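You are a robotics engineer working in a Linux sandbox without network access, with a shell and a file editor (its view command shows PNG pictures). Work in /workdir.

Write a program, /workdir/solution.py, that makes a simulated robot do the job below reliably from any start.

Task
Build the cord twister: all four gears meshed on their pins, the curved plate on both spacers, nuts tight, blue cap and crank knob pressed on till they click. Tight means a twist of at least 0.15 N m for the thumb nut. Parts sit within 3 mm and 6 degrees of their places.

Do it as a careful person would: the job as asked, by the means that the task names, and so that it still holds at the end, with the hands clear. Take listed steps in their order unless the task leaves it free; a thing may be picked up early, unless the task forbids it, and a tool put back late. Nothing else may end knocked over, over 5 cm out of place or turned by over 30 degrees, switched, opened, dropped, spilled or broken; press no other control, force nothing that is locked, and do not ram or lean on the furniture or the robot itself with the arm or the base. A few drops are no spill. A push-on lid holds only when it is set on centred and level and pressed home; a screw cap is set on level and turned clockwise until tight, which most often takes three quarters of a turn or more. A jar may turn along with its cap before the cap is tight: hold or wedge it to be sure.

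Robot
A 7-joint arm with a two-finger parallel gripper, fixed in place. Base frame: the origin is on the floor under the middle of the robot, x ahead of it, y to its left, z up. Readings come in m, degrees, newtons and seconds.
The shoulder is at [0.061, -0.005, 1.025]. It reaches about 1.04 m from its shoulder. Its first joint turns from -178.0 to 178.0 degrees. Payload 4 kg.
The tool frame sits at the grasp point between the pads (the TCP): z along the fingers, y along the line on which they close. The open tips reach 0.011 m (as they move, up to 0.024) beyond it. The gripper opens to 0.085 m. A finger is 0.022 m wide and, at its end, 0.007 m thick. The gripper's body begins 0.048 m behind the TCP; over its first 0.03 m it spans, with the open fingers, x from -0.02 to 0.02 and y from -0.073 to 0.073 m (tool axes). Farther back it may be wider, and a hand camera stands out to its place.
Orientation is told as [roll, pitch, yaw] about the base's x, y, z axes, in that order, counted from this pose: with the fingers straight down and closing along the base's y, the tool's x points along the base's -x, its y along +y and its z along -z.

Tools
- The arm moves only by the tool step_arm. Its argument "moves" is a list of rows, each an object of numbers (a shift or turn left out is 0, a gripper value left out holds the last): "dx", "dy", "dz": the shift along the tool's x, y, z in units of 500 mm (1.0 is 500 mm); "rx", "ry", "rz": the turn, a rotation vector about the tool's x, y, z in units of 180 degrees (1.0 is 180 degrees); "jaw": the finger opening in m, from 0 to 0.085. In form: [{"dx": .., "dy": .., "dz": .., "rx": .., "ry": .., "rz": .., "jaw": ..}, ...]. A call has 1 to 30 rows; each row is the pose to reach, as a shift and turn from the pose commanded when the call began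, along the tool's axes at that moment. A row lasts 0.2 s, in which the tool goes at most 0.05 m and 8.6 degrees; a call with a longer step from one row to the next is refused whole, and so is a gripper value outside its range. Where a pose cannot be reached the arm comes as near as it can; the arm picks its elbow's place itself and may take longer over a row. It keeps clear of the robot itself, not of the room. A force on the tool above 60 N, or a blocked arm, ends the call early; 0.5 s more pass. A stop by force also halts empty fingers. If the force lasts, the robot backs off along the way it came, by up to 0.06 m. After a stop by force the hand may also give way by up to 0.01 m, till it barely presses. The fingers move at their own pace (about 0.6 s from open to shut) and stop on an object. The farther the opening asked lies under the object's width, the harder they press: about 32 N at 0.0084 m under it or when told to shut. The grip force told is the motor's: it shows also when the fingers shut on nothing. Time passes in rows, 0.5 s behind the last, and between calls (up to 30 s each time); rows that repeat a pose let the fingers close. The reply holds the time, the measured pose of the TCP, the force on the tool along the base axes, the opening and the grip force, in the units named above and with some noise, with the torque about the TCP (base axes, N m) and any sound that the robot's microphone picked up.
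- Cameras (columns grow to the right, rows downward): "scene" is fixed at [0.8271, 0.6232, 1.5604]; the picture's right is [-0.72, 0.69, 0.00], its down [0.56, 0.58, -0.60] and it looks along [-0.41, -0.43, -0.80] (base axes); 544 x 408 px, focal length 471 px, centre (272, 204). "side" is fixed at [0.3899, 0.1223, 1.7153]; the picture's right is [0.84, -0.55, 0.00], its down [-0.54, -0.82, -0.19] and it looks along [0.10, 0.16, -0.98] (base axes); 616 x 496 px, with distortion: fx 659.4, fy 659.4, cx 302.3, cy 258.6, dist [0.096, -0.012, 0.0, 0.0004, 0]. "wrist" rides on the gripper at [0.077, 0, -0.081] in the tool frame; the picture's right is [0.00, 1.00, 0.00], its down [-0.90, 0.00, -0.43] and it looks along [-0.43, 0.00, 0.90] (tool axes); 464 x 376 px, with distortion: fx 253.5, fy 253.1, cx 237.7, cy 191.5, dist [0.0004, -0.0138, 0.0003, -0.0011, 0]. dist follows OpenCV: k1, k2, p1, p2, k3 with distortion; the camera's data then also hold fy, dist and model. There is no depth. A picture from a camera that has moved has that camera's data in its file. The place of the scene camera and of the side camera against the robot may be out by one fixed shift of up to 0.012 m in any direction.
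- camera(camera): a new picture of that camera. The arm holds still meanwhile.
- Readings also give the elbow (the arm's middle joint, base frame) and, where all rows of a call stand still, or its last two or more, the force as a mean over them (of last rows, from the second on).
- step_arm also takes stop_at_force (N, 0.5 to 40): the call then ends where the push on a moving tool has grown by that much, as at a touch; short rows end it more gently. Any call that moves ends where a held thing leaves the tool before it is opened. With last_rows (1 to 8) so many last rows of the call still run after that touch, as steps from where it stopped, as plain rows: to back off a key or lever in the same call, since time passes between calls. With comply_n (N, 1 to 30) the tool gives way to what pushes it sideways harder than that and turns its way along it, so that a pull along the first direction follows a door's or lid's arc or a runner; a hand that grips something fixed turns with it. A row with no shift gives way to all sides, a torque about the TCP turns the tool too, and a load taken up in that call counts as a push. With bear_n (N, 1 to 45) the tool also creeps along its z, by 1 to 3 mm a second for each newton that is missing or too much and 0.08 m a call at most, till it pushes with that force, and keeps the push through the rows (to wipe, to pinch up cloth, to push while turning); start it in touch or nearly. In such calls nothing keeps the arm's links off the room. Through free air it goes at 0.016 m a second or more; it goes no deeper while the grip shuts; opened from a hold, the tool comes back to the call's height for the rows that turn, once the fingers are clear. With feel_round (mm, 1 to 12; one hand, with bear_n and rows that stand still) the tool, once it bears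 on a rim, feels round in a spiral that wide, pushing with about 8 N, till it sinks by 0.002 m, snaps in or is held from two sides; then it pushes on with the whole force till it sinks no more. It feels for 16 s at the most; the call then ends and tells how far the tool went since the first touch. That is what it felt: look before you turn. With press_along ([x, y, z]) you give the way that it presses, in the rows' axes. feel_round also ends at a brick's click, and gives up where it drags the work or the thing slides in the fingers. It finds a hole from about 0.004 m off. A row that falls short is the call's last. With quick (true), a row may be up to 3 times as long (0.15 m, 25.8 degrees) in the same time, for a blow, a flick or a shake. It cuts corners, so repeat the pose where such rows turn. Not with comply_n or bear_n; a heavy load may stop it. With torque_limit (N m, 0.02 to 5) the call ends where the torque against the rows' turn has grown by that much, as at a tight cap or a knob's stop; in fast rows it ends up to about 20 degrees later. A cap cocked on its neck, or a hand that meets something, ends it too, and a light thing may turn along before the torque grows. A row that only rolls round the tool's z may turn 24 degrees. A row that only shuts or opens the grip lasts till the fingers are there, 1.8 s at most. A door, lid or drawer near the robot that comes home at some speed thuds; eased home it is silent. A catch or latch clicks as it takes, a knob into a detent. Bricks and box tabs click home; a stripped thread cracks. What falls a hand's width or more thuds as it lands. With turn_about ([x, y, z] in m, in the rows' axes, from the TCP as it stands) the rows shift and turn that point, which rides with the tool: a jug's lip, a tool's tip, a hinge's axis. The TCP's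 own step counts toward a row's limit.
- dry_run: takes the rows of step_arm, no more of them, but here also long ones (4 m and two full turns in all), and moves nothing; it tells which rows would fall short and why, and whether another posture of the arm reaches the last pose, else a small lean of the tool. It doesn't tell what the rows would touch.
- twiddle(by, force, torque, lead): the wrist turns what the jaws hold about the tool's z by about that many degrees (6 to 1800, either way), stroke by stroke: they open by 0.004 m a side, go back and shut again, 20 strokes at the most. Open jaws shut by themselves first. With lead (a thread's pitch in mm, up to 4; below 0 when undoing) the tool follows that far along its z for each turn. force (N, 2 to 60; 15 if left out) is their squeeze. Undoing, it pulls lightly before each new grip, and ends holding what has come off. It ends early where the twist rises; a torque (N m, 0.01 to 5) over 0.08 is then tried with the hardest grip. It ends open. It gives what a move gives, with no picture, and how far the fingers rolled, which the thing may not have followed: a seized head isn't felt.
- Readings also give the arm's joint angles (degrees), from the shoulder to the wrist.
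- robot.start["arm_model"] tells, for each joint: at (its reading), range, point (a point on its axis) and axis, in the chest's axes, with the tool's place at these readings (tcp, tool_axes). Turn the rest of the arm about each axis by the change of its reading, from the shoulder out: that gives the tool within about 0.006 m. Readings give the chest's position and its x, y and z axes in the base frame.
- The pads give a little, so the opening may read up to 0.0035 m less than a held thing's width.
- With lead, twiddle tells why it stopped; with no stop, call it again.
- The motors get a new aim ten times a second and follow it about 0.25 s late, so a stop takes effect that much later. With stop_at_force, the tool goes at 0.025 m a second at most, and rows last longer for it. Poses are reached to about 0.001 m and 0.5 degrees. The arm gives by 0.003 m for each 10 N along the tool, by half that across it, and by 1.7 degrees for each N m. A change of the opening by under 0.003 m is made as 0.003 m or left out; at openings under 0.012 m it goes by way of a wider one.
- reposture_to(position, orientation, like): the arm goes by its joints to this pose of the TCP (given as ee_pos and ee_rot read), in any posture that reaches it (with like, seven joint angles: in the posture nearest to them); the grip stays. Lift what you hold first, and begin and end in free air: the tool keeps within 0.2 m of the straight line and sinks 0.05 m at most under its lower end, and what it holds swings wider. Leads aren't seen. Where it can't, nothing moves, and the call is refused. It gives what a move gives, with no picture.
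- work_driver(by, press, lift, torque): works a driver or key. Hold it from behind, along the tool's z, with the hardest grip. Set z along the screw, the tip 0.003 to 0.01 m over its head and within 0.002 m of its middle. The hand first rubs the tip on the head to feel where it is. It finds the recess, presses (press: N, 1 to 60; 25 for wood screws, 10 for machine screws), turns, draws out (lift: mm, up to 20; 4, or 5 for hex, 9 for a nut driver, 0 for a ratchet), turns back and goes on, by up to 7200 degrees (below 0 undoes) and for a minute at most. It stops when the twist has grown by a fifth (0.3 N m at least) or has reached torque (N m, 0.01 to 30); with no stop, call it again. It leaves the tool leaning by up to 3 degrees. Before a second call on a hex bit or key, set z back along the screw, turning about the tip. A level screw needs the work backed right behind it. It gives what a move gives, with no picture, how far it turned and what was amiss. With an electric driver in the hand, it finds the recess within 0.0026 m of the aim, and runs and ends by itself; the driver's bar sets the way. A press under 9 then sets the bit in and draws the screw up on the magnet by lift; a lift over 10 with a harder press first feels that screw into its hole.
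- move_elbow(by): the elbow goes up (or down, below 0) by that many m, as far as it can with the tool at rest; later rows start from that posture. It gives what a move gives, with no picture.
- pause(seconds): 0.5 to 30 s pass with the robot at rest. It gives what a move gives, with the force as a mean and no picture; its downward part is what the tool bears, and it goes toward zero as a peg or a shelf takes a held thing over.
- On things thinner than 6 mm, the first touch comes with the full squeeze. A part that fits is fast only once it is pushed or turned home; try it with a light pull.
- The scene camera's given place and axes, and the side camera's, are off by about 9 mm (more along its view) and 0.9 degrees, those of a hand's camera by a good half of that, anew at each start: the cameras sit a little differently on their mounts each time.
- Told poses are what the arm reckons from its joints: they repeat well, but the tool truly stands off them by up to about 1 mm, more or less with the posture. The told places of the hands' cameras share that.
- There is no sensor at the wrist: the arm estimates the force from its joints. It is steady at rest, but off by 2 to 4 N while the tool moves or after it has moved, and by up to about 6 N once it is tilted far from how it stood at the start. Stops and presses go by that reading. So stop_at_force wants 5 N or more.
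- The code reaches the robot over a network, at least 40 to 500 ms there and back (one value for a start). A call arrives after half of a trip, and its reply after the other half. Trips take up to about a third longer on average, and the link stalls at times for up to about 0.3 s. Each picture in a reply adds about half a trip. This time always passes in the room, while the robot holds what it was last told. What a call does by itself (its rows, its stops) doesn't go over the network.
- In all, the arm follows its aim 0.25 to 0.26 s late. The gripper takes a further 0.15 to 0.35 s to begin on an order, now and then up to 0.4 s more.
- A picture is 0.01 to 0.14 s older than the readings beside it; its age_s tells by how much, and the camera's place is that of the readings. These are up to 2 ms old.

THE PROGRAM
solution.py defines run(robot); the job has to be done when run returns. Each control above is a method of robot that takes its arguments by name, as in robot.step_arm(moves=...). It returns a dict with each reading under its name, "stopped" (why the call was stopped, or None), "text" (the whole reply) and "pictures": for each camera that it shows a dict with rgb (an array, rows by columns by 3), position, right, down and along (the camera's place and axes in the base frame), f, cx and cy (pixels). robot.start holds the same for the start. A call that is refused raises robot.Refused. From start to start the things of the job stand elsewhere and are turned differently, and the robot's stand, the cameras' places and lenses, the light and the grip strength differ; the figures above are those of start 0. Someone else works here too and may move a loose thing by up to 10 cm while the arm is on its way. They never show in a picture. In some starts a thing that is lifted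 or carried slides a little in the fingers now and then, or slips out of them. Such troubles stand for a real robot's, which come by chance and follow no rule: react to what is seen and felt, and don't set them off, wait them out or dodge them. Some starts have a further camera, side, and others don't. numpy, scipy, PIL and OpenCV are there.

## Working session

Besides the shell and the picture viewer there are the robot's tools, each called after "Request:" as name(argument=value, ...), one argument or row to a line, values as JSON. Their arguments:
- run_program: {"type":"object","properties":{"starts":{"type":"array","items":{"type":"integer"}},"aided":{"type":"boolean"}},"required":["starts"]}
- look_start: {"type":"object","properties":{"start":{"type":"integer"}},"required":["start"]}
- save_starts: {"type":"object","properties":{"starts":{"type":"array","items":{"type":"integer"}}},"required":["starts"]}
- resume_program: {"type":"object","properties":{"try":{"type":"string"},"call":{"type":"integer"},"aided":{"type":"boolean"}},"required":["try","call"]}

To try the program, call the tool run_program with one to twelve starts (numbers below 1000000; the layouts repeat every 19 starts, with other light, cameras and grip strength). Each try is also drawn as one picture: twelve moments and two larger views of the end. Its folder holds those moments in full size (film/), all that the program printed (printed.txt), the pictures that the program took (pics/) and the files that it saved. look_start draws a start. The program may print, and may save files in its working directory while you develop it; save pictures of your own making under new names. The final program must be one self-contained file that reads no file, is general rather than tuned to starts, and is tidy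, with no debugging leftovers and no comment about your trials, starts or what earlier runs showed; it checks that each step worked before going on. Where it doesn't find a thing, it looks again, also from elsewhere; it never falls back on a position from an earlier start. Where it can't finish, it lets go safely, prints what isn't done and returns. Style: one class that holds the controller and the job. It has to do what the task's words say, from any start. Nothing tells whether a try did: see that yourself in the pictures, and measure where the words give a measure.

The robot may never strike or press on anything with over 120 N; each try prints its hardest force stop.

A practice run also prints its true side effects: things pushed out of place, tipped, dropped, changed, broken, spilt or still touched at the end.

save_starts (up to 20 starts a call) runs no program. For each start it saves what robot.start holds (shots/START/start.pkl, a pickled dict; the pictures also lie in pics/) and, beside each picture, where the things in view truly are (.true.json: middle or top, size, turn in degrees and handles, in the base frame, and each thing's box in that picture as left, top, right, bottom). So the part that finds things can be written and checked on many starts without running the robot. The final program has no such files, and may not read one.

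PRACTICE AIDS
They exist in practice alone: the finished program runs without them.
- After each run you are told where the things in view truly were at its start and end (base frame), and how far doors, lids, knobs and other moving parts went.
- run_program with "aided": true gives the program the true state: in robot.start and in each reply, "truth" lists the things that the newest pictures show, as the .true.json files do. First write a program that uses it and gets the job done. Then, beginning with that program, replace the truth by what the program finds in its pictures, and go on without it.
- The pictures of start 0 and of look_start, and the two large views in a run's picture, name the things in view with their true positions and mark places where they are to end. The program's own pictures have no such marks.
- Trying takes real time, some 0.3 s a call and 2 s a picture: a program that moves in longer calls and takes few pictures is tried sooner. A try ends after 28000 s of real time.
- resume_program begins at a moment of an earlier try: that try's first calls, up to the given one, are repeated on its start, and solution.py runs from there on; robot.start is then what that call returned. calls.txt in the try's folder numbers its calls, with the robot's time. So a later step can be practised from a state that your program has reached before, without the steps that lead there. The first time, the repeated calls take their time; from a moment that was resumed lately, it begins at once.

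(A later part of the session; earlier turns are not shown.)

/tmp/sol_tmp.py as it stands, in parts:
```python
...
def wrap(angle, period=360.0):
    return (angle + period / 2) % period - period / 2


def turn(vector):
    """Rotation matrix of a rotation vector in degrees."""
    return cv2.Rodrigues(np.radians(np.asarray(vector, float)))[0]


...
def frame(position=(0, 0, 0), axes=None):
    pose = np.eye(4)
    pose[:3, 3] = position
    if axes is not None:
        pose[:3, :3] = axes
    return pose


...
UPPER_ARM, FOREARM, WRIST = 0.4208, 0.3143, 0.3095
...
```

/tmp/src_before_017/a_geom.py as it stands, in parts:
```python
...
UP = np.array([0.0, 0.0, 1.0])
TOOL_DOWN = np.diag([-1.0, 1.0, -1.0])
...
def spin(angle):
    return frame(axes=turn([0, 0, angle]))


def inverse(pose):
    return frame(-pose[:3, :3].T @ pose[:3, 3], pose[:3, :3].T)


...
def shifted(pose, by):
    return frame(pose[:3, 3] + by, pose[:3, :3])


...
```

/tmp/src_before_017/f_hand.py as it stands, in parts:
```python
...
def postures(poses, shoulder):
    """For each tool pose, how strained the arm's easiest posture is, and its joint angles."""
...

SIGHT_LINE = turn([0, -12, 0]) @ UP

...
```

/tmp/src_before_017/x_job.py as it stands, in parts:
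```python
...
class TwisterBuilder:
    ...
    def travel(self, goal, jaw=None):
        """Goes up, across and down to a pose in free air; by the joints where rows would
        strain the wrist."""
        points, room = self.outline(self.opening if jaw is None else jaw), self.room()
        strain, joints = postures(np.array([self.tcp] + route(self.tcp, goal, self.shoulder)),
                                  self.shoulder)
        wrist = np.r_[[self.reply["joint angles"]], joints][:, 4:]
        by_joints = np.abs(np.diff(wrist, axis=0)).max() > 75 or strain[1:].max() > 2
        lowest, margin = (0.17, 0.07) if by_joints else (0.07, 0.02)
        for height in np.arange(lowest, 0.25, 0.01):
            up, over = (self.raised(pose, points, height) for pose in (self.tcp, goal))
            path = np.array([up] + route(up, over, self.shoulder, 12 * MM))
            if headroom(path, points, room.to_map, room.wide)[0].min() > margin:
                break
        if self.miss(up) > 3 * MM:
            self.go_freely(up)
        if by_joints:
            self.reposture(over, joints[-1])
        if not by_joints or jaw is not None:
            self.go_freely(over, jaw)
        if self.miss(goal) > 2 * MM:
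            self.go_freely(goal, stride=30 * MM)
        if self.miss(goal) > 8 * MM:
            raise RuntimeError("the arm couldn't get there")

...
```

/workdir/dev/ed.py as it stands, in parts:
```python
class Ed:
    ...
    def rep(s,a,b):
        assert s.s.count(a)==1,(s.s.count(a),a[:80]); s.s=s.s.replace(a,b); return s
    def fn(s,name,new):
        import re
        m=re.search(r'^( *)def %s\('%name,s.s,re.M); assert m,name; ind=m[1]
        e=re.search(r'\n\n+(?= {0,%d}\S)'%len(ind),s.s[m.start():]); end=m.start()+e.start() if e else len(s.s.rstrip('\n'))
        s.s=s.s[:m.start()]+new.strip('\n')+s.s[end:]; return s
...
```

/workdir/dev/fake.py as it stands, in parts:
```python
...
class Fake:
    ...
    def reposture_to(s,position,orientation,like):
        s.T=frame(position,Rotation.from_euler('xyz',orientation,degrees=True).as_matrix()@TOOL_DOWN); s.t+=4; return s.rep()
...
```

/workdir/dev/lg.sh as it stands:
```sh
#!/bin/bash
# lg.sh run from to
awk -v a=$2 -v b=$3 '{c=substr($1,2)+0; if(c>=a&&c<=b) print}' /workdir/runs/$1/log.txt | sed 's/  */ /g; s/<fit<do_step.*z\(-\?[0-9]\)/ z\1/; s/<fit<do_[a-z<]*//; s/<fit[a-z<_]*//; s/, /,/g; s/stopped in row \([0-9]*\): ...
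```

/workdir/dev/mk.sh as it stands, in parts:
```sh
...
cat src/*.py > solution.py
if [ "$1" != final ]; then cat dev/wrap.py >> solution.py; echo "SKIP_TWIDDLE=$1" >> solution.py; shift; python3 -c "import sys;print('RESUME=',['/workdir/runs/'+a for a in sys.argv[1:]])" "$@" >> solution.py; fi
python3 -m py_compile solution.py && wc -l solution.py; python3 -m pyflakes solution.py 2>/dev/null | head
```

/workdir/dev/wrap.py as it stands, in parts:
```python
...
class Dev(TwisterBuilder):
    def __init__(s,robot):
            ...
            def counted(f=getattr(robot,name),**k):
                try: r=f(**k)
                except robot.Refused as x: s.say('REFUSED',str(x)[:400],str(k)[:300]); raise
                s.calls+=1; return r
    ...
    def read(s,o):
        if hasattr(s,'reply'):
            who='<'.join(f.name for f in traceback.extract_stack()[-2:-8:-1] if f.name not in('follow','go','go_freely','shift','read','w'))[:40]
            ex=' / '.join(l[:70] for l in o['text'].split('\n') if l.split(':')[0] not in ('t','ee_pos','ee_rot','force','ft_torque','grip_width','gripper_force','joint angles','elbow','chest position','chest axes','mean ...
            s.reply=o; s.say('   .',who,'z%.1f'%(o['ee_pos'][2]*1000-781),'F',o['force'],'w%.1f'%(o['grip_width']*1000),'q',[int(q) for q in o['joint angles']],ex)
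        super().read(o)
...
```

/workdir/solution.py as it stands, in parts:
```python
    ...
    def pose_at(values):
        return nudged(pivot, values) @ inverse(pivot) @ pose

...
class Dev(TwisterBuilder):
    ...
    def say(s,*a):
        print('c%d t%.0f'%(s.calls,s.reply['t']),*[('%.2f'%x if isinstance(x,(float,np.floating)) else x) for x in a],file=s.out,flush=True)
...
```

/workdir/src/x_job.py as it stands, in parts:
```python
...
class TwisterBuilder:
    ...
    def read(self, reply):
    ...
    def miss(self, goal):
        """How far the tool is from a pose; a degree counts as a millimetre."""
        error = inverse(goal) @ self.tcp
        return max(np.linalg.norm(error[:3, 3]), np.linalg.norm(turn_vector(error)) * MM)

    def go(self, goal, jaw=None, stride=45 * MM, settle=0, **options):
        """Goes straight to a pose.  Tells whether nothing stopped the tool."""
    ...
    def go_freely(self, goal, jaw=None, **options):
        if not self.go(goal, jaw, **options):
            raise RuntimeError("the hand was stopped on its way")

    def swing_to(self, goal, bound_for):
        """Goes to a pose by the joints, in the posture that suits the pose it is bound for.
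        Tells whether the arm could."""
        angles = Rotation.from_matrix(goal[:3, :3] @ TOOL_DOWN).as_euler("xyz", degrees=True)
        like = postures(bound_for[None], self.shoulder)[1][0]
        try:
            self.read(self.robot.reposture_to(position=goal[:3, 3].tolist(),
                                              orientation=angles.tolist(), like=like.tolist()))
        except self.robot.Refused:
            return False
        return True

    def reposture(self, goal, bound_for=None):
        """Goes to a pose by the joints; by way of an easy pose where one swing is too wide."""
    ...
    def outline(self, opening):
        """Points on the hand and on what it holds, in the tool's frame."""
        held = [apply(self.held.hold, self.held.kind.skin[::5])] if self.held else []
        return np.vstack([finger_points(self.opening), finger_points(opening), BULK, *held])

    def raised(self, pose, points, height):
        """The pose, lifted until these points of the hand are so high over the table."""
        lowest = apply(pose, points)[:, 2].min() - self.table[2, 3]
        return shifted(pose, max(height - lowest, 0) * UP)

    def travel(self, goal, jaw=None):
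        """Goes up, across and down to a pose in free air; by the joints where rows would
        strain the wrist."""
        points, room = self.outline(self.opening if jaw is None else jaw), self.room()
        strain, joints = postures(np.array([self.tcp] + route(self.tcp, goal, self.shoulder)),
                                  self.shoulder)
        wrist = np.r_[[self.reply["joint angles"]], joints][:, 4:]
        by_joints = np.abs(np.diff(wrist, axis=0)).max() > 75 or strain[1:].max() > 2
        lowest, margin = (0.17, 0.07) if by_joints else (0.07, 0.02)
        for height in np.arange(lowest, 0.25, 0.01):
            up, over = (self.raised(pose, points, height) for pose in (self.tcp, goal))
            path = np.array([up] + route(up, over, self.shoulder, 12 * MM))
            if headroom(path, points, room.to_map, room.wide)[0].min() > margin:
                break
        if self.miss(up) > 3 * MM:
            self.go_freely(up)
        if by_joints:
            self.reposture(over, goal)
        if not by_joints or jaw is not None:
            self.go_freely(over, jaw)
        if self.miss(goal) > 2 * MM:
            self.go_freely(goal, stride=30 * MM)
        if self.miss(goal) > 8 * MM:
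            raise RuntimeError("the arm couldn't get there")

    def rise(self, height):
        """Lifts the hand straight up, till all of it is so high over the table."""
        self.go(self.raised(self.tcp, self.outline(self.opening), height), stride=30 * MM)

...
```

```bash
cd /workdir && cut -c1-600 runs/020_start222/log.txt
```

```text
c217 t395 plan (array([0. , 0. , 0. , 0. , 0. , 0. , 0. , 0. , 0. , 0. , 0. , 0. , 0. , 0. , 0. , 0. , 0. , 0. , 0. , 0. , 0. , 0. , 0. , 0. , 0. , 0. , 0. , 0. , 0. , 0. , 0. , 0. , 0.7]), array([[  88.3,   19.4,   60.7,  123.3,  -58.2,   28.4, -118. ],
       [  83. ,   20. ,   58.9,  123. ,  -61.8,   31.2, -104.5],
       [  32.9,   13.2,    0. ,  122.6,  -33.6,   19. , -120.9],
       [  29.5,   14.4,    0. ,  122. ,  -40.1,   21.2, -104.6],
       [  26.3,   15.7,    0. ,  121.2,  -44.7,   23.7,  -90.3],
       [  23.2,   17.1,    0. ,  120.2,  -47.8,   26.3,  -77.5],
       [  20.3,   18.6,    0. ,  119.1,  -49.9,   29. ,  -65.8],
       [  17.6,   20.2,    0. ,  117.7,  -51.2,   31.8,  -55.1],
       [  15. ,   21.9,    0. ,  116.3,  -51.9,   34.5,  -45. ],
       [  12.6,   23.6,    0. ,  114.6,  -52.3,   37.3,  -35.5],
       [  10.3,   25.5,    0. ,  112.8,  -52.3,   40. ,  -26.5],
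       [   8.2,   27.3,    0. ,  110.9,  -52.1,   42.7,  -17.7],
       [   6.2,   29.3,    0. ,  108.8,  -51.7,   45.4,   -9.3],
       [   4.4,   31.3,    0. ,  106.5,  -51.2,   48.1,   -1.1],
       [   2.7,   33.3,    0. ,  104.2,  -50.7,   50.8,    6.8],
       [   1.1,   35.3,    0. ,  101.7,  -50.1,   53.4,   14.6],
       [  -0.4,   37.4,    0. ,   99. ,  -49.4,   56.1,   22.3],
       [  -1.7,   39.6,    0. ,   96.3,  -48.8,   58.8,   29.8],
       [  -3. ,   41.7,    0. ,   93.4,  -48.2,   61.6,   37.1],
       [  -4.2,   43.9,    0. ,   90.3,  -47.6,   64.3,   44.4],
       [  -5.4,   46.2,    0. ,   87.1,  -47.1,   67.1,   51.5],
       [  -6.4,   48.5,    0. ,   83.7,  -46.6,   70. ,   58.5],
       [  -7.4,   50.8,    0. ,   80.2,  -46.2,   72.9,   65.4],
       [  -8.3,   53.3,    0. ,   76.5,  -45.8,   75.8,   72.2],
       [  -9.1,   55.7,    0. ,   72.6,  -45.5,   78.8,   78.9],
       [  -9.9,   58.3,    0. ,   68.4,  -45.3,   81.9,   85.5],
       [ -10.7,   61. ,    0. ,   64. ,  -45.2,   85.1,   91.9],
       [ -11.4,   63.8,    0. ,   59.3,  -45.2,   88.4,   98.1],
       [ -12.1,   66.7,    0. ,   54.1,  -45.4,   91.9,  104.1],
       [ -12.7,   69.9,    0. ,   48.4,  -45.7,   95.5,  109.8],
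       [ -13.3,   73.4,    0. ,   42. ,  -46.3,   99.4,  115.1],
       [ -18.9,   78.3,  -20.4,   34.4,  -29.5,   99.5,  114.5],
       [ -17.9,   82.9,  -20.1,   24.7,  -30.6,  105.6,  119.5]]))
c217 t395 REFUSED it found no way there; nothing moved {'position': [0.6637, 0.0737, 0.945], 'orientation': [-0.2011482759639288, 59.80017167622863, -70.20185774096895], 'like': [-17.938079943671596, 82.87487396393374, -20.1379481331347, 24.6746823711988, -30.61403493286059, 105.57137345434978, 119.48296889067478]}
c217 t395 REFUSED it found no way there; nothing moved {'position': [0.53115, 0.19225, 0.9761500000000001], 'orientation': [0.0, 0.0, -157.80237202475143], 'like': [22.197627975248565, 30.216229588323927, 0.0, 78.83213052373435, 0.0, 70.95163988794172, 0.0]}
c218 t400    . reposture<_ds<build z195.0 F [-0.3, 0.0, 0.6] w15.6 q [-13, 61, -92, 77, -118, -98, 135] 
c218 t400 REFUSED it found no way there; nothing moved {'position': [0.6637, 0.0737, 0.945], 'orientation': [-0.2011482759639288, 59.80017167622863, -70.20185774096895], 'like': [-17.938079943671596, 82.87487396393374, -20.1379481331347, 24.6746823711988, -30.61403493286059, 105.57137345434978, 119.48296889067478]}
c219 t403    . reposture<_ds<build z184.0 F [-0.7, -1.3, 0.2] w15.6 q [-16, 88, -132, 69, -96, -117, 175] out of reach, approached as far as the arm can: row 6 (row 6: joint 6,
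c219 t403 at goal 0.11
c219 t403 REFUSED it found no way there; nothing moved {'position': [0.3986, 0.3108, 0.9473], 'orientation': [0.20000000000000345, -29.79999999999999, 47.3], 'like': [88.27043343862607, 19.445599913514428, 60.663350124030615, 123.29032073539747, -58.15165252539589, 28.384943063216355, -117.96555337866813]}
c219 t403 REFUSED it found no way there; nothing moved {'position': [0.48929999999999996, 0.22915000000000002, 0.9861500000000001], 'orientation': [0.0, 0.0, -151.90777428900083], 'like': [28.092225710999173, 26.864600129126472, 0.0, 82.5233621323481, 0.0, 70.61203773852543, 0.0]}
c220 t405    . reposture<_ds<build z205.2 F [-1.0, -0.7, 1.8] w15.6 q [-8, 66, -104, 81, -112, -106, 128] 
c220 t405 REFUSED it found no way there; nothing moved {'position': [0.3986, 0.3108, 0.9473], 'orientation': [0.20000000000000345, -29.79999999999999, 47.3], 'like': [88.27043343862607, 19.445599913514428, 60.663350124030615, 123.29032073539747, -58.15165252539589, 28.384943063216355, -117.96555337866813]}
c221 t410    . reposture<_ds<build z166.1 F [-0.4, -1.2, 0.9] w15.6 q [-15, 32, -77, 121, -112, -36, -56] 
c221 t410 at home 0.00
c221 t410 END real 32
```

```bash
cd /workdir && export OMP_NUM_THREADS=1 && cat > dev/fk1.py <<'E'
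import sys,re,glob,pickle; sys.path.insert(0,'/workdir/dev')
import numpy as np
exec(''.join(open(f).read() for f in sorted(glob.glob('/workdir/src/[a-j]_*.py'))))
np.set_printoptions(precision=3,suppress=True,linewidth=200)
SH=np.array([0,0,1.025+0.285])
def fk(q):
    R=np.eye(3); p=np.zeros(3)
    R=turn([0,0,q[0]])@turn([0,q[1],0])@turn([0,0,-q[2]]); p=p+UPPER_ARM*R[:,2]
    R=R@turn([0,q[3],0]); p=p+FOREARM*R[:,2]
    R=R@turn([0,0,-q[4]])@turn([0,q[5],0])@turn([0,0,-q[6]]); p=p+WRIST*R[:,2]
    return frame(p,R@turn([0,0,180]))
def dev(q0,q1):
    q0,q1=np.array(q0,float),np.array(q1,float)
    P=np.array([fk(q0+t*(q1-q0))[:3,3] for t in np.linspace(0,1,21)])
    a,b=P[0],P[-1]; d=b-a; t=np.clip((P-a)@d/(d@d+1e-9),0,1)
    return np.linalg.norm(P-a-t[:,None]*d,axis=1).max(), min(a[2],b[2])-P[:,2].min()
if __name__=='__main__':
    print(dev([-8,22,-61,121,-128,-24,-42],[-18,83,-20,25,-30,105,119]),dev([-8,22,-61,121,-128,-24,-42],[22,30,0,79,0,71,0]))
    rows=[]
    for f in glob.glob('/workdir/runs/017_*/log.txt'):
        prev=None
        for l in open(f):
            m=re.search(r' q \[([^\]]*)\]',l)
            if not m: continue
            q=[int(x) for x in m[1].split(',')]
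            if '. reposture' in l and prev and 'reach' not in l: rows.append((*dev(prev,q),prev,q))
            prev=q
    rows.sort(key=lambda r:-r[0])
    for r in rows[:8]: print('%.3f %.3f'%r[:2],r[2],r[3])
    rows.sort(key=lambda r:-r[1]); print(len(rows))
    for r in rows[:8]: print('%.3f %.3f'%r[:2],r[2],r[3])
E
python3 dev/fk1.py; dev/lg.sh 017_start222 245 262 170
```

```text
(np.float64(0.36189508294962347), np.float64(0.0)) (np.float64(0.20888939295657913), np.float64(0.0))
0.358 0.007 [-15, 107, -160, 73, -90, -117, 175] [-17, 72, -26, 31, -29, 105, 112]
0.299 0.001 [42, 36, 43, 84, -24, 69, -66] [0, 16, 17, 123, 119, -50, -57]
0.292 0.000 [46, 34, 41, 86, -22, 67, -132] [8, 16, 22, 124, 118, -51, -55]
0.283 0.000 [61, 32, 41, 89, -23, 65, -145] [13, 15, 10, 125, 120, -47, -57]
0.280 0.000 [45, 37, 23, 74, -14, 70, -64] [14, 20, 10, 117, 120, -48, -63]
0.280 0.000 [9, 25, 10, 111, 123, -53, -59] [42, 43, -1, 63, 2, 60, -5]
0.266 0.000 [9, 25, 10, 111, 123, -52, -59] [38, 41, 0, 67, 1, 58, -5]
0.264 0.001 [28, 30, 13, 85, -8, 64, -75] [6, 16, 20, 124, 118, -50, -55]
207
0.166 0.098 [7, 70, -16, 28, -42, 104, -70] [-3, 40, -70, 115, 92, 43, -84]
0.096 0.096 [78, 29, -2, 116, -119, -67, 16] [-14, 49, -60, 79, -175, -67, 84]
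0.133 0.092 [75, 31, 13, 112, 73, 54, 43] [-14, 20, -25, 119, -47, 37, 108]
0.141 0.086 [11, 27, -5, 111, -77, 24, -70] [-9, 33, -67, 121, 91, 38, -89]
0.097 0.084 [-5, 39, -21, 100, -62, 53, -52] [63, 13, 18, 128, 5, 0, -13]
0.143 0.083 [45, 37, -56, 115, 94, 62, 57] [17, 23, -27, 115, -43, 37, 103]
0.079 0.073 [-38, 54, -75, 99, 30, 41, 40] [32, 36, 0, 73, 0, 69, 0]
0.154 0.072 [41, 46, 21, 56, -15, 79, -100] [-7, 37, -69, 119, 92, 42, -87]
c245 t411 . travel<set_down<set_aside z168.3 F [-1.0,-3.1,0.9] w15.6 q [-15,107,-160,73,-90,-117,175] out of reach,approached as far as the arm can: row 1 (row 1: joint 6
c245 t411 #### RECOVER 3
c246 t412 . rise<set_aside<recover<recover z168.3 F [-1.1,-3.1,0.8] w15.6 q [-15,107,-160,73,-90,-117,175] 
c247 t413 . reposture<travel<set_down z169.2 F [-0.2,-1.7,0.4] w15.6 q [-15,107,-160,73,-90,-117,175] out of reach,approached as far as the arm can: row 1 (row 1: joint 6
c248 t414 . travel<set_down<set_aside z169.2 F [-0.3,-1.8,0.4] w15.6 q [-15,107,-160,73,-90,-117,175] out of reach,approached as far as the arm can: row 1 (row 1: joint 6
c248 t414 #### RECOVER 4
c249 t415 . rise<set_aside<recover<recover z169.1 F [-0.1,-1.5,0.5] w15.6 q [-15,107,-160,73,-90,-117,175] 
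c250 t430 . reposture<travel<set_down<set_aside<reco z161.0 F [-0.4,-2.4,-1.0] w15.6 q [-17,72,-26,31,-29,105,112] 
c251 t432 . travel<set_down<set_aside z25.0 F [-0.2,-1.3,-2.1] w15.6 q [-17,83,-24,32,-25,98,121] 
c252 t432 HOLD p63 0.78 slid 0.75 [-0.5 0. -0. ] [-0. 0.1 0. ] err [ 0.5 -1.2 0.2] tilt 0/1
c253 t433 . set_down<set_aside<recover z9.4 F [1.1,-2.1,0.0] w15.6 q [-17,84,-24,31,-25,97,122] 
c254 t435 . set_down<set_aside<recover<recover z0.5 F [0.1,-2.3,-2.3] w15.6 q [-17,85,-24,30,-25,97,122] 
c255 t437 . set_jaw<release<set_down<set_aside<recov z-0.2 F [0.0,-2.3,-0.9] w23.9 q [-17,86,-24,29,-25,98,122] 
c256 t439 . set_down<set_aside<recover<recover z30.3 F [-0.9,-2.7,-3.3] w23.9 q [-17,82,-25,31,-25,98,121] 
c257 t440 . rise<recover<recover<do_step z89.7 F [0.1,-2.5,-2.4] w23.9 q [-18,77,-26,33,-26,100,118] 
c258 t445 . travel<sweep<survey z150.7 F [-2.0,0.7,0.4] w85.1 q [24,59,28,34,-14,78,-54] 
c260 t446 . sweep<survey<recover z154.5 F [-0.1,0.3,1.2] w85.1 q [27,60,28,31,-13,84,-57] 
c262 t448 . sweep<survey<recover z154.2 F [2.0,-1.0,0.9] w85.1 q [34,55,28,42,-12,80,-60] 
```

```bash
cd /workdir && export OMP_NUM_THREADS=1 && grep -c "out of reach" runs/01[5-7]_*/log.txt | grep -v ":0"; python3 - <<'E'
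exec(open('/workdir/dev/ed.py').read())
with Ed('src/f_hand.py') as e:
    e.rep('''SIGHT_LINE = turn''','''def pose_at(joints, shoulder):
    """The tool's pose at these joint angles."""
    pose = frame(shoulder)
    for roll, bend, length in zip(joints[0:6:2] * [1, -1, -1], joints[1::2],
                                  (UPPER_ARM, FOREARM, WRIST)):
        pose = pose @ spin(roll) @ frame(axes=turn([0, bend, 0])) @ frame(length * UP)
    return pose @ spin(180 - joints[6])


SIGHT_LINE = turn''')
with Ed('src/x_job.py') as e:
    e.fn('swing_to','''    def swing_to(self, goal, like):
        """Goes to a pose in a posture like the given one.  Tells whether the arm found a way."""
        angles = Rotation.from_matrix(goal[:3, :3] @ TOOL_DOWN).as_euler("xyz", degrees=True)
        try:
            self.read(self.robot.reposture_to(position=goal[:3, 3].tolist(),
                                              orientation=angles.tolist(), like=like.tolist()))
        except self.robot.Refused:
            return False
        return True
''')
    e.fn('reposture','''    def reposture(self, goal, like=None):
        """Goes to a pose by the joints; a part of the way first, where the swing is too wide."""
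        like = postures(goal[None], self.shoulder)[1][0] if like is None else like
        for _ in range(4):
            if self.swing_to(goal, like):
                return
            joints, floor = np.array(self.reply["joint angles"]), min(self.tcp[2, 3], goal[2, 3])
            for share in (0.5, 0.35, 0.2):
                between = joints + share * (like - joints)
                pose = pose_at(between, self.shoulder)
                if self.swing_to(shifted(pose, max(floor - pose[2, 3], 0) * UP), between):
                    break
        self.go_freely(goal)
''')
    e.rep('self.reposture(over, goal)','self.reposture(over, joints[-1])')
    e.rep('''        by_joints = np.abs(np.diff(wrist, axis=0)).max() > 75 or strain[1:].max() > 2
''','''        by_joints = (np.abs(np.diff(wrist, axis=0)).max() > 75 or strain[1:].max() > 2
                     or wrist[:, 1].min() < 0 < wrist[:, 1].max())
''')
E
sed -n 1,60p src/a_geom.py
dev/mk.sh 1 017_start222/state_5.pkl && cat >> solution.py <<'E'
def _ds(s,K,slot):
    s.attempt=0
    g=np.array([[-0.1704,  0.9399, -0.296 ,  0.6637],[ 0.4733,  0.3416,  0.812 ,  0.0737],[ 0.8643, -0.0018, -0.503 ,  0.8343],[0,0,0,1]])
    u,_,v=np.linalg.svd(g[:3,:3]); g[:3,:3]=u@v
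    home=s.tcp.copy(); q=np.array(s.reply['joint angles'])
    s.say('fk',(inverse(s.tcp)@pose_at(q,s.shoulder))[:3]*100)
    try:
        s.travel(g)
        s.say('at goal',s.miss(g))
        s.rise(0.17)
        s.reposture(home,q)
        s.say('at home',s.miss(home))
        s.go(g)
        s.rise(0.17)
        s.travel(g)
        s.say('at goal',s.miss(g))
    except RuntimeError as x: s.say('ERR',x)
    s.todo=[None]; s.heights=None
Dev.do_step=_ds
E
```

```text
runs/017_start222/log.txt:9
runs/017_start224/log.txt:5
"""Builds the cord twister from its loose parts.

The parts are found with the wrist camera by fitting their known shapes to the edges in its
pictures.  Each one is set upright if need be, taken from above, and put on its pin by feel.
Lengths are in metres and angles in degrees; shapes are written in millimetres.
"""
from itertools import product
from types import SimpleNamespace as Record

import cv2
import numpy as np
from scipy import ndimage
from scipy.spatial.transform import Rotation

MM = 0.001
UP = np.array([0.0, 0.0, 1.0])
TOOL_DOWN = np.diag([-1.0, 1.0, -1.0])


# ---------------------------------------------------------------- frames

def unit(v):
    v = np.asarray(v, float)
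    return v / np.maximum(np.linalg.norm(v, axis=-1, keepdims=True), 1e-12)


def wrap(angle, period=360.0):
    return (angle + period / 2) % period - period / 2


def turn(vector):
    """Rotation matrix of a rotation vector in degrees."""
    return cv2.Rodrigues(np.radians(np.asarray(vector, float)))[0]


def turn_vector(matrix):
    return Rotation.from_matrix(matrix[:3, :3]).as_rotvec(degrees=True)


def frame(position=(0, 0, 0), axes=None):
    pose = np.eye(4)
    pose[:3, 3] = position
    if axes is not None:
        pose[:3, :3] = axes
    return pose


def spin(angle):
    return frame(axes=turn([0, 0, angle]))


def inverse(pose):
    return frame(-pose[:3, :3].T @ pose[:3, 3], pose[:3, :3].T)


def apply(pose, points):
    return np.asarray(points, float) @ pose[:3, :3].T + pose[:3, 3]


def shifted(pose, by):
2268 solution.py
```

Request:
resume_program(
  try="017_start222",
  call=235,
  aided=true,
)

```text
start 222: the program ran to its end; ended at 451 s after 22 calls; force stops 0; side effects: tw spacer2 is still touched; picture: runs/021_start222/film.png
truly, at the start (base frame, m): twister base middle [0.544, 0.359, 0.788], turned -136.0 degrees; big red gear middle [0.5, 0.569, 0.77], turned 116.0 degrees; white hook gear middle [0.689, 0.301, 0.782], turned -45.0 degrees; white hook gear middle [0.646, 0.132, 0.782], turned 59.0 degrees; white hook gear middle [0.573, 0.209, 0.782], turned -124.0 degrees; black spacer middle [0.599, 0.288, 0.766], turned 35.0 degrees; black spacer middle [0.408, 0.322, 0.758], turned 138.0 degrees; curved keeper plate middle [0.718, 0.223, 0.77], turned -135.0 degrees; thumb nut middle [0.483, 0.25, 0.758], turned 14.0 degrees; thumb nut middle [0.783, 0.134, 0.757], turned -64.0 degrees; blue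 hub cap middle [0.36, 0.401, 0.766], turned 180.0 degrees; crank knob middle [0.336, 0.524, 0.759], turned -179.0 degrees; grey felt board middle [0.555, 0.343, 0.76], turned -45.0 degrees; counter key middle [0.614, 0.518, 0.807], slid to -0.0 (shut 0.0, open 0.005); number wheel middle [0.595, 0.53, 0.777], turned to -0.0 degrees (shut 0.0, open 360.0); row counter middle [0.601, 0.53, 0.775], turned -45.0 degrees
truly, at the end (base frame, m): twister base middle [0.545, 0.359, 0.788], turned -136.0 degrees; big red gear middle [0.537, 0.368, 0.796], turned 134.0 degrees; white hook gear middle [0.573, 0.331, 0.805], turned -172.0 degrees; white hook gear middle [0.535, 0.316, 0.805], turned 70.0 degrees; white hook gear middle [0.588, 0.367, 0.805], turned -165.0 degrees; black spacer middle [0.496, 0.332, 0.788], turned -97.0 degrees; black spacer middle [0.657, 0.091, 0.819], turned -48.0 degrees; curved keeper plate middle [0.718, 0.223, 0.77], turned -135.0 degrees; thumb nut middle [0.483, 0.25, 0.758], turned 14.0 degrees; thumb nut middle [0.783, 0.134, 0.757], turned -64.0 degrees; blue hub cap middle [0.36, 0.401, 0.766], turned 179.0 degrees; crank knob middle [0.336, 0.524, 0.759], turned -179.0 degrees; grey felt board middle [0.555, 0.343, 0.76], turned -45.0 degrees; folded calico middle [1.029, 0.137, 0.755], its own corners [[0.918, 0.157, 0.753], [1.044, 0.029, 0.754], [1.051, 0.032, 0.759], [0.922, 0.158, 0.759]], 54% lying open; winder crank middle [0.711, 0.457, 0.837], turned to 0.0 degrees (shut 0.0, open 360.0); lap loom middle [0.969, 0.389, 0.767], turned -45.0 degrees
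truly, parts that move: counter key slides from 0 (shut) to 5 (open) mm: -0 at the start, -0 to -0 on the way, -0 at the end; number wheel turns from 0 (shut) to 360 (open) degrees: -0 at the start, -0 to -0 on the way, -0 at the end; winder crank turns from 0 (shut) to 360 (open) degrees: 0 at the start, 0 to 0 on the way, 0 at the end; winder spindle turns from 0 (shut) to 360 (open) degrees: 0 at the start, 0 to 0 on the way, 0 at the end; yellow weft row slides from 0 (shut) to 90 (open) mm: 60 at the start, 60 to 60 on the way, 60 at the end
The cord twister is built.
```

```bash
cd /workdir && cut -c1-420 runs/021_start222/log.txt; grep -B3 -A3 "out of reach" runs/017_start224/log.txt | cut -c1-220
```

```text
c217 t395 fk [[100.   -0.    0.1  -0.6]
 [  0.  100.   -0.1  -0.5]
 [ -0.1   0.1 100.    0.9]]
c217 t395 REFUSED it found no way there; nothing moved {'position': [0.6637, 0.0737, 0.940793310075656], 'orientation': [-0.2011482759639288, 59.80017167622863, -70.20185774096895], 'like': [-17.938079943671596, 82.8748739639338, -20.1379481331347, 24.674682371198685, -30.61403493286062, 105.57137345434984, 119.48296889067473]}
c217 t395 REFUSED it found no way there; nothing moved {'position': [0.7564545598942536, 0.3521871989084041, 1.1340064807573738], 'orientation': [-86.3778714458742, 5.189236045525088, 157.14089099405027], 'like': [-13.169039971835797, 52.6874369819669, -40.96897406656735, 73.33734118559934, -79.15701746643032, 40.68568672717491, 38.141484445337355]}
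c218 t400    . swing_to<reposture<travel<_ds<build<run z343.3 F [-2.9, -0.4, 1.2] w15.6 q [-10, 44, -46, 86, -93, 21, 13] 
c218 t400 REFUSED it found no way there; nothing moved {'position': [0.6637, 0.0737, 0.940793310075656], 'orientation': [-0.2011482759639288, 59.80017167622863, -70.20185774096895], 'like': [-17.938079943671596, 82.8748739639338, -20.1379481331347, 24.674682371198685, -30.61403493286062, 105.57137345434984, 119.48296889067473]}
c219 t405    . swing_to<reposture<travel<_ds<build<run z279.9 F [-1.2, -1.7, 1.6] w15.6 q [-14, 64, -34, 54, -60, 63, 66] 
c220 t409    . swing_to<reposture<travel<_ds<build<run z160.0 F [0.5, -2.3, -1.4] w15.6 q [-18, 76, -23, 21, -31, 111, 111] 
c221 t411    . travel<_ds<build z53.4 F [-1.1, -3.9, -1.6] w15.6 q [-18, 83, -22, 24, -28, 105, 119] 
c221 t411 at goal 0.00
c222 t412    . rise<_ds<build<run z160.2 F [-0.7, -1.2, -1.9] w15.6 q [-18, 76, -24, 21, -30, 111, 111] 
c222 t412 REFUSED it found no way there; nothing moved {'position': [0.3986, 0.3108, 0.9473], 'orientation': [0.20000000000000345, -29.79999999999999, 47.3], 'like': [-8.4, 22.5, -61.8, 122.0, -127.7, -24.2, -43.2]}
c223 t419    . swing_to<reposture<_ds<build<run<<module z419.5 F [-0.8, -1.7, -0.3] w15.6 q [-12, 50, -42, 71, -79, 44, 34] 
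c223 t419 REFUSED it found no way there; nothing moved {'position': [0.3986, 0.3108, 0.9473], 'orientation': [0.20000000000000345, -29.79999999999999, 47.3], 'like': [-8.4, 22.5, -61.8, 122.0, -127.7, -24.2, -43.2]}
c224 t424    . swing_to<reposture<_ds<build<run<<module z334.8 F [-1.4, -2.6, 2.0] w15.6 q [-8, 36, -48, 95, -101, 11, -7] 
c225 t427    . swing_to<reposture<_ds<build<run<<module z166.7 F [-0.7, 0.1, 1.9] w15.6 q [-8, 22, -62, 122, -127, -23, -42] 
c225 t427 at home 0.00
c226 t433    . _ds<build<run<<module> z85.6 F [-0.3, -0.7, -1.3] w15.6 q [-26, 110, -139, 75, -97, -105, 175] out of reach, approached as far as the arm can: row 24 (row 24: joint 
c227 t434    . _ds<build<run<<module> z84.6 F [-0.7, -2.1, 0.1] w15.6 q [-23, 112, -145, 74, -92, -109, 175] out of reach, approached as far as the arm can: row 1 (row 1: joint 7 
c228 t435    . rise<_ds<build<run z167.9 F [0.0, -0.5, 0.0] w15.6 q [-26, 100, -137, 71, -105, -104, 172] 
c228 t435 REFUSED it found no way there; nothing moved {'position': [0.6637, 0.0737, 0.940793310075656], 'orientation': [-0.2011482759639288, 59.80017167622863, -70.20185774096895], 'like': [-17.938079943671596, 82.8748739639338, -20.1379481331347, 24.674682371198685, -30.61403493286062, 105.5713734543499, 119.48296889067473]}
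c229 t442    . swing_to<reposture<travel<_ds<build<run z159.9 F [-2.8, -2.4, 1.6] w15.6 q [-20, 89, -77, 47, -62, 0, 137] 
c229 t442 REFUSED it found no way there; nothing moved {'position': [0.6637, 0.0737, 0.940793310075656], 'orientation': [-0.2011482759639288, 59.80017167622863, -70.20185774096895], 'like': [-17.938079943671596, 82.8748739639338, -20.1379481331347, 24.674682371198685, -30.61403493286062, 105.5713734543499, 119.48296889067473]}
c230 t446    . swing_to<reposture<travel<_ds<build<run z160.5 F [-0.9, -2.4, 1.3] w15.6 q [-19, 85, -49, 36, -45, 52, 127] 
c231 t450    . swing_to<reposture<travel<_ds<build<run z160.6 F [1.2, -3.3, -2.8] w15.6 q [-17, 76, -23, 21, -31, 111, 111] 
c232 t451    . travel<_ds<build z53.5 F [-0.4, -1.9, -1.4] w15.6 q [-18, 83, -22, 25, -29, 104, 119] 
c232 t451 at goal 0.00
c232 t451 END real 115
c218 t301 LOCATE p60 black spacer 0.79 merit 1.21 err [ 1.1 -1.4 -2.9] tilt 90/90
c218 t301 PLAN 4.94 52/-115 > -36/119 gap 11.00 stage t0 w17
c219 t304    . travel<reach_for<pick z164.2 F [-0.2, -1.6, 0.1] w85.3 q [55, 23, -5, 97, 1, 46, 4] 
c220 t308    . reposture<travel<reach_for z158.5 F [1.4, 0.6, 1.9] w85.3 q [93, 73, 39, 21, 6, 117, -111] out of reach, approached as far as the arm can: row 16 (row 16: joint 
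c221 t309    . travel<reach_for<pick z159.2 F [1.0, 1.3, 1.2] w28.4 q [94, 74, 46, 20, 1, 117, -111] out of reach, approached as far as the arm can: row 1 (row 1: joint 6 
c222 t311    . travel<reach_for<pick z27.2 F [1.5, 2.0, 1.4] w28.4 q [92, 87, 43, 14, -1, 115, -122] 
c224 t312    . reach_for<pick<pick z5.7 F [1.7, 0.9, 1.0] w28.4 q [95, 83, 43, 32, -1, 102, -122] 
c225 t314    . reach_for<pick<pick<fit z-8.1 F [0.7, 1.2, 4.8] w28.4 q [95, 85, 43, 29, -1, 103, -123] 
--
c394 t721 REFIT True [72. 50. 53. 78. 39. 54.] [ 1.6 -0.8 -1.6] yaw -0.1 phase 0.5
c394 t721 SEEN p99 thumb nut 0.78 [-1.3 -0.   3.6] err [ 1.4 -0.8 -3.1] tilt 1/0
c395 t723    . travel<tighten<finish z161.8 F [-1.3, 0.7, -0.6] w85.3 q [26, 28, -10, 104, 7, 10, 0] 
c396 t725    . reposture<travel<tighten z160.8 F [-0.7, 1.1, 1.0] w85.3 q [39, 71, -5, 2, 5, 103, 0] out of reach, approached as far as the arm can: row 5 (row 5: joint 4 
c397 t727    . travel<tighten<finish z159.8 F [-1.1, 0.6, 0.8] w36.4 q [39, 71, -4, 2, 4, 103, 0] out of reach, approached as far as the arm can: row 1 (row 1: joint 4 
c398 t728    . travel<tighten<finish z79.1 F [-1.0, 1.2, -1.1] w36.4 q [39, 74, -4, 9, 4, 95, 0] 
c399 t728 REFIT True [56. 80.] [ 1.  -0.6  0.6] yaw 0.1 phase -0.2
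c400 t730    . tighten<finish<finish<do_step z49.5 F [-1.0, 1.3, 1.5] w36.4 q [39, 74, -4, 15, 4, 90, 0] 
--
c402 t865    . tighten<finish<finish<do_step<do_step<bu z45.7 F [-0.4, 0.9, 0.7] w38.2 q [41, 73, 13, 17, -12, 89, -158] fingers rolled: 900.0 / strokes: 6
c403 t924    . tighten<finish<finish<do_step<do_step<bu z44.6 F [-0.5, 0.3, 0.9] w38.2 q [40, 73, 3, 18, -2, 87, -46] fingers rolled: 458.0 / strokes: 6 / stopped: the twist at the wrist rose to the torque asked for
c404 t926    . tighten<finish<finish<do_step z75.1 F [0.3, 0.7, -0.2] w38.2 q [40, 73, 3, 13, -2, 92, -46] 
c405 t928    . travel<close_views<seen_at z117.5 F [0.2, 1.3, -0.4] w38.2 q [40, 74, 8, 2, -7, 102, -46] out of reach, approached as far as the arm can: row 2 (row 2: joint 4 
c406 t934    . reposture<travel<close_views<seen_at<see z161.3 F [-0.4, -0.1, 0.8] w38.2 q [13, 37, -49, 103, 79, 32, -72] 
c407 t935    . travel<close_views<seen_at z161.3 F [-0.6, -0.1, 1.1] w85.3 q [13, 37, -49, 103, 79, 32, -71] 
c408 t936    . travel<close_views<seen_at z104.0 F [-0.1, 0.5, 1.5] w85.3 q [17, 42, -44, 106, 96, 29, -88] 
```

```bash
cd /workdir && export OMP_NUM_THREADS=1 && python3 - <<'E'
exec(open('/workdir/dev/ed.py').read())
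with Ed('src/x_job.py') as e:
    e.fn('reposture','''    def reposture(self, goal, like=None):
        """Goes to a pose by the joints; a part of the way first, where the swing is too wide."""
        like = postures(goal[None], self.shoulder)[1][0] if like is None else like
        for _ in range(4):
            if self.swing_to(goal, like):
                return
            joints, points = np.array(self.reply["joint angles"]), self.outline(self.opening)
            for share in (0.5, 0.35, 0.2):
                between = joints + share * (like - joints)
                if self.swing_to(self.raised(pose_at(between, self.shoulder), points, 0.17), between):
                    break
        self.go_freely(goal)
''')
with Ed('dev/wrap.py') as e:
    e.rep("str(x)[:400],str(k)[:300]","str(x)[:100]")
    e.rep("not in('follow','go','go_freely','shift','read','w')","not in('follow','go','go_freely','shift','read','w','swing_to')")
E
cat dev/fake.py; cat src/i_spots.py
```

```text
import sys,os,pickle
os.chdir('/workdir'); exec(open('dev/lib.py').read())
n=int(sys.argv[1]); FAULT=float(sys.argv[2]) if len(sys.argv)>2 else 0; d=mapped(n); L=load(SURVEYS[n]); rng=np.random.default_rng(n)
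PARTS=[(r[0],r[6]) for r in pickle.load(open(f'dev/det_{n}.pkl','rb')) if np.linalg.norm(r[3])<15]
START=pickle.load(open(f'shots/{n}/start.pkl','rb')); START['pictures']={k:v for k,v in START['pictures'].items()}
exec(compile(open('solution.py').read(),'solution.py','exec')); os.makedirs('/tmp/f_start%d'%n,exist_ok=True); os.chdir('/tmp/f_start%d'%n)
class Fake:
    class Refused(Exception): pass
    def __init__(s):
        s.start=START; s.T=frame(START['ee_pos'],Rotation.from_euler('xyz',START['ee_rot'],degrees=True).as_matrix()@TOOL_DOWN); s.w=.085; s.t=0
    def rep(s,text='',stopped=None):
        s.t+=.7
        return dict(t=s.t,ee_pos=s.T[:3,3].tolist(),ee_rot=Rotation.from_matrix(s.T[:3,:3]@TOOL_DOWN).as_euler('xyz',degrees=True).tolist(),force=[0,0,0],grip_width=s.w,text=text,stopped=stopped,**{'joint angles':postures(s.T[None],SH)[1][0].tolist()})
    def step_arm(s,moves,**k):
        assert 0<len(moves)<=30; T0=s.T; import json; json.dumps([moves,k])
        for m in moves:
            P=T0@frame([m[a]*.5 for a in('dx','dy','dz')],turn([m[a]*180 for a in('rx','ry','rz')])); e=inverse(s.T)@P
            assert np.linalg.norm(e[:3,3])<=.05 and np.linalg.norm(turn_vector(e))<=8.6,e
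            s.T=P; s.t+=.2
            if 'jaw' in m:
                s.w=m['jaw']; f=sys._getframe()
                while f and f.f_code.co_name!='pick': f=f.f_back
                if s.w==0 and f: s.w=f.f_locals['move'].width
        return s.rep('heard: snap' if rng.random()<.15 else '','bump' if rng.random()<FAULT and s.t>60 else None)
    def reposture_to(s,position,orientation,like):
        s.T=frame(position,Rotation.from_euler('xyz',orientation,degrees=True).as_matrix()@TOOL_DOWN); s.t+=4; return s.rep()
    def twiddle(s,**k): s.w=.038; return s.rep('stopped: the twist at the wrist rose to the torque asked for' if rng.random()<.4 else '')
    def pause(s,**k): return s.rep()
    def camera(s,camera):
        C=s.T@MOUNT; p=dict(L[3]['pic']); p.update(position=C[:3,3],right=C[:3,0],down=C[:3,1],along=C[:3,2]); return dict(pictures={camera:p})
spot_board=lambda v,sh:(d.table.copy(),.9); stereo_points=lambda *a:np.zeros((2000,3)); table_level=lambda p:d.table[2,3]
stereo_map=lambda a,b,t:d.H if sys._getframe(2).f_code.co_name!='close_views' and sys._getframe(1).f_code.co_name!='close_views' else d.H*np.nan
calibrate=lambda *a:(MOUNT,d.base,.6); find_board=lambda *a:d.board
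_fe=fit_edges
def fit_edges(layout,values,sigma,reaches=(),prior=None):
    _fe(layout,values,sigma,(2,)); return np.array(values,float),np.full(len(layout(np.array(values,float))),.7)
refine_pose=lambda views,k,pose,*a,**kw:(pose,.7)
search_poses=lambda v,k,poses,sp:[(1,shifted(poses[0],-.003*UP))]
fit_part=lambda views,k,pose,*a,**kw:(pose,.7)
def likely_spots(K,alike,rise,doubt,count):
    return [(.6,apply(inverse(d.table)@p,K.middle)*[1,1,0],np.eye(3)) for nm,p in PARTS if nm==K.name][-max(count-3-sys._getframe(1).f_locals['self'].attempt,0):] if count else []
def identify(views,K,spot,rot,site,slack):
    table=site.table
    f=sys._getframe(1)
    if f.f_code.co_name=='locate': return Record(kind=K,pose=f.f_locals['part'].pose,score=.8)
    return Record(kind=K,pose=min((p for nm,p in PARTS if nm==K.name),key=lambda p:np.linalg.norm(apply(p,K.middle)-apply(table,spot))),score=.8)
t=time.time(); run(Fake()); print('real',time.time()-t)


# ---------------------------------------------------------------- where parts may be

def footprint(part_kind, rotation):
    """Filters for the mean within a part's outline, and for that in a ring round it."""
    points = (part_kind.skin - part_kind.middle) @ rotation.T
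    reach = int(np.abs(points[:, :2]).max() / CELL) + 9
    x, y = np.round(points[:, :2] / CELL).astype(int).T + reach
    filled = np.zeros((2 * reach + 1,) * 2, np.uint8)
    filled[y, x] = 1
    inner = cv2.erode(filled, disc(1))
    ring = cv2.dilate(filled, disc(7)) - cv2.dilate(filled, disc(2))
    return np.float32(inner / inner.sum()), np.float32(ring / ring.sum())


def likely_spots(part_kind, alike, rise, doubt, count):
    """Where this kind of part may be: (score, point in the map, rotation).  The maps tell the
    colour's likeness, the rise over all that is known, and what to take off the score."""
    raised = 0.1 + 0.9 / (1 + np.exp((4 * MM - rise) / (1.5 * MM)))
    tallest = max(part_kind.top, 2 * part_kind.radius) if part_kind.width < 20 * MM else 32 * MM
    evidence = raised * (0.15 + 0.85 * np.nan_to_num(alike))
    evidence = np.float32(evidence * (rise < tallest + 8 * MM))
    if part_kind is KNOB:
        rotations = [turn([0, 0, yaw]) @ turn([0, 90, 0]) for yaw in range(0, 360, 15)]
    else:
        rotations = [turn([0, 0, yaw]) for yaw in range(0, 360, 4 if part_kind is PLATE else 360)]
    crowding = np.float32(0.7 * evidence + 0.3 * raised)
    scores = np.array([cv2.filter2D(evidence, -1, inner) - cv2.filter2D(crowding, -1, ring)
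                       for inner, ring in (footprint(part_kind, r) for r in rotations)])
    best, score = scores.argmax(0), scores.max(0) - doubt
    spots = []
    for _ in range(count):
        at = np.unravel_index(score.argmax(), score.shape)
        spots.append((score[at], MAP_GRID[at], rotations[best[at]]))
        apart = 40 * MM if part_kind is KNOB else 1.6 * part_kind.radius
        score[np.linalg.norm(MAP_GRID - MAP_GRID[at], axis=2) < apart] = -1
    return spots


def best_views(views, point, count=3):
    """The views that show a point clear of the fingers, and from nearest."""
    margin = np.array([direction(a) for a in range(0, 360, 90)]) * 15 * MM
    seeing = [view for view in views if in_sight(view, project(view, point + margin)).all()]
    return sorted(seeing, key=lambda view: np.linalg.norm(view.pose[:3, 3] - point))[:count]


def unrest(part_kind, pose, ground):
    """By how much a pose, given in the map's frame, sinks in, floats or would topple."""
    skin = apply(pose, part_kind.skin)
    under = np.array([ground[cells_of(skin + CELL * direction(a))] for a in range(0, 360, 90)])
    sunk, gaps = (under.min(0) - skin[:, 2]).max(), skin[:, 2] - under.max(0)
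    if part_kind is PLATE:
        return max(sunk - 1.5 * MM, gaps.min() - 10 * MM, 0)
    touching = skin[gaps < max(gaps.min(), 0) + 1.2 * MM, :2]
    feet = cv2.convexHull(np.float32(touching / MM))
    over = -cv2.pointPolygonTest(feet, tuple(apply(pose, part_kind.middle)[:2] / MM), True) * MM
    return max(sunk - 1.5 * MM, gaps.min() - 1.5 * MM, 0) + np.clip(over - MM, 0, 5 * MM)


def settled(part_kind, pose):
    """The pose turned into the nearest way of resting on level ground, if one is near."""
    axis = pose[:3, 2]
    tilt = min(part_kind.rests, key=lambda rest: abs(rest - tilt_of(pose)))
    if abs(tilt - tilt_of(pose)) > 18:
        return None
    wanted = turn(tilt * direction(heading(axis) + 90)) @ UP
    pivot = frame(apply(pose, part_kind.middle))
    return frame(pivot[:3, 3], swing(axis, wanted)) @ inverse(pivot) @ pose


def is_lying(part):
    return 90 in part.kind.rests and abs(tilt_of(part.pose) - 90) < 20


def misfit(part_kind, pose, heights):
    """How ill a pose, given in the map's frame, agrees with the measured heights.  A smooth
    round back is measured too low, nearer to the height of its outline."""
    skin = apply(pose, part_kind.skin)
    rows, columns = cells_of(skin)
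    measured = heights[rows.min():rows.max() + 1, columns.min():columns.max() + 1]
    top = np.zeros_like(measured)
    np.maximum.at(top, (rows - rows.min(), columns - columns.min()), np.float32(skin[:, 2]))
    inner = cv2.erode(np.uint8(top > 0), disc(1), borderValue=0) > 0
    slack = 4 * MM if is_lying(Record(kind=part_kind, pose=pose)) else 0
    errors = np.maximum(measured - top, top - slack - measured)[inner] / MM
    errors = np.clip(np.nan_to_num(errors, nan=4), 0, 8)
    return 0.04 * max(errors.mean() - 2.5, 0) if inner.any() else 0.0


def peg_tint(views, knob):
    """How far from grey the pictures are where this pose has the knob's steel peg."""
    peg = apply(knob, np.outer(np.linspace(2, 6.5, 6), UP) * MM)
    seen = [tints(sample(view.rgb, project(view, peg)[None])[0], view.white) for view in views]
    return np.median(np.abs(np.vstack(seen)[:, :2]).sum(1))


def identify(views, part_kind, spot, rotation, site, slack):
    """The part that may rest round a spot of the map, with its pose and how well that fits.
    The site has the map's frame (table), its ground and its measured heights."""
    reach = np.linalg.norm(MAP_GRID - spot * [1, 1, 0], axis=2) < part_kind.radius + slack
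    low, high = site.ground[reach].min(), site.ground[reach].max()
    high += 8 * MM if part_kind is PLATE else 0
    place = apply(site.table, [*spot[:2], (low + high) / 2])
    rotations = attitudes(part_kind)
    if part_kind is PLATE:
        rotations = [r @ turn([0, 0, heading(rotation[:, 0]) + a])
                     for r in rotations for a in (-3, 0, 3)]
    to_map = inverse(site.table)

    def unlikelihood(pose):
        return (misfit(part_kind, to_map @ pose, site.heights)
                + min(0.02 * unrest(part_kind, to_map @ pose, site.ground) / MM, 0.2))

    found = search_poses(views, part_kind, [resting(part_kind, place, r) for r in rotations],
                         (slack, slack, (high - low) / 2 + MM))
    starts = [pose for _, pose in found if tilt_of(pose) < 1][:1]
    apart = min(17, np.degrees(4 * MM / part_kind.radius))
    for _, pose in sorted(found[:60], key=lambda f: 0.5 * unlikelihood(f[1]) - f[0]):
        if len(starts) < 6 and all(angle_between(pose[:3, 2], p[:3, 2]) > apart for p in starts):
            starts.append(pose)
    parts = []
    for start in starts:
        fits = [(*fit_part(views, part_kind, start, FREE), 0.0)]
        level = settled(part_kind, start if tilt_of(start) < 1 else fits[0][0])
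        if level is not None:
            fits.append((*fit_part(views, part_kind, level, LEVEL), 0.04))
        for pose, score, credit in fits:
            score += credit - unlikelihood(pose)
            if part_kind is KNOB:
                score -= np.clip(0.7 * (peg_tint(views, pose) - 0.25), 0, 0.3)
            if part_kind is SPACER and tilt_of(pose) > 100:
                pose = pose @ SPACER_FLIP
            parts.append(Record(kind=part_kind, pose=pose, score=score))
    return max(parts, key=lambda part: part.score)


def overlap(a, b):
    """Whether two parts would take up the same room."""
    return any(inside(q.kind.bulk, apply(inverse(q.pose) @ p.pose, p.kind.core)).mean() > 0.08
               for p, q in ((a, b), (b, a)))
```

```bash
cd /workdir && cat runs/*/printed.txt | grep -v "^$" | cut -c1-100 | sed 's/^[a-z ]*: //' | sort | uniq -c | sort -rn | head -30; ls runs | tail -50 | tr '\n' ' '
```

```text
     38 The cord twister is built.
     12 no crank knob was found that can be taken
      9 no thumb nut was found that can be taken
      7 no curved plate was found that can be taken
      7 end FAILED no crank knob was found that can be taken
      7 Traceback (most recent call last):
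      7   File "<frozen runpy>", line 88, in _run_code
      7   File "<frozen runpy>", line 203, in _run_module_as_main
      5 would fit, cost 2.3
      5 the thumb nut isn't where it was
      5 the crank knob is no longer there
      5 FAILED no crank knob was found that can be taken
      4 the crank knob slipped out of the fingers
      4 the arm couldn't get there
      4 shallow -2.5 FAILED the fingers missed the crank knob
      4 dragged
      4 cv2.error: OpenCV(4.12.0) /io/opencv/modules/imgproc/src/median_blur.simd.hpp:887: error: (-210:Unsu
      4 auto FAILED the fingers missed the crank knob
      4   File "solution.py", line 2156, in run
      4   File "solution.py", line 1822, in set_down
      4   File "solution.py", line 1693, in room
      4   File "solution.py", line 1690, in relief
      4   File "solution.py", line 1445, in travel
      4   File "solution.py", line 1104, in clutter_of
      4     ~~~~~~~~~~~^^^^^^^^^^^^^^^^^^^^^^
      4     self.travel(self.aim(target, 25))
      4     return np.maximum(others, clutter_of(self.heights, known))
      4     return make_room(self.table, self.relief(without), self.shoulder)
012_start123 012_start124 012_start125 012_start127 012_start128 013_start0 013_start114 013_start122 013_start133 013_start141 013_start152 013_start160 013_start8 014_start8 015_start0 015_start114 015_start122 015_start133 015_start141 015_start152 015_start160 015_start8 016_start190 016_start191 016_start192 016_start194 016_start196 016_start197 016_start198 016_start199 016_start205 016_start206 016_start207 016_start208 017_start209 017_start212 017_start214 017_start216 017_start218 017_start219 017_start220 017_start221 017_start222 017_start223 017_start224 017_start226 018_start222 019_start222 020_start222 021_start222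 
```

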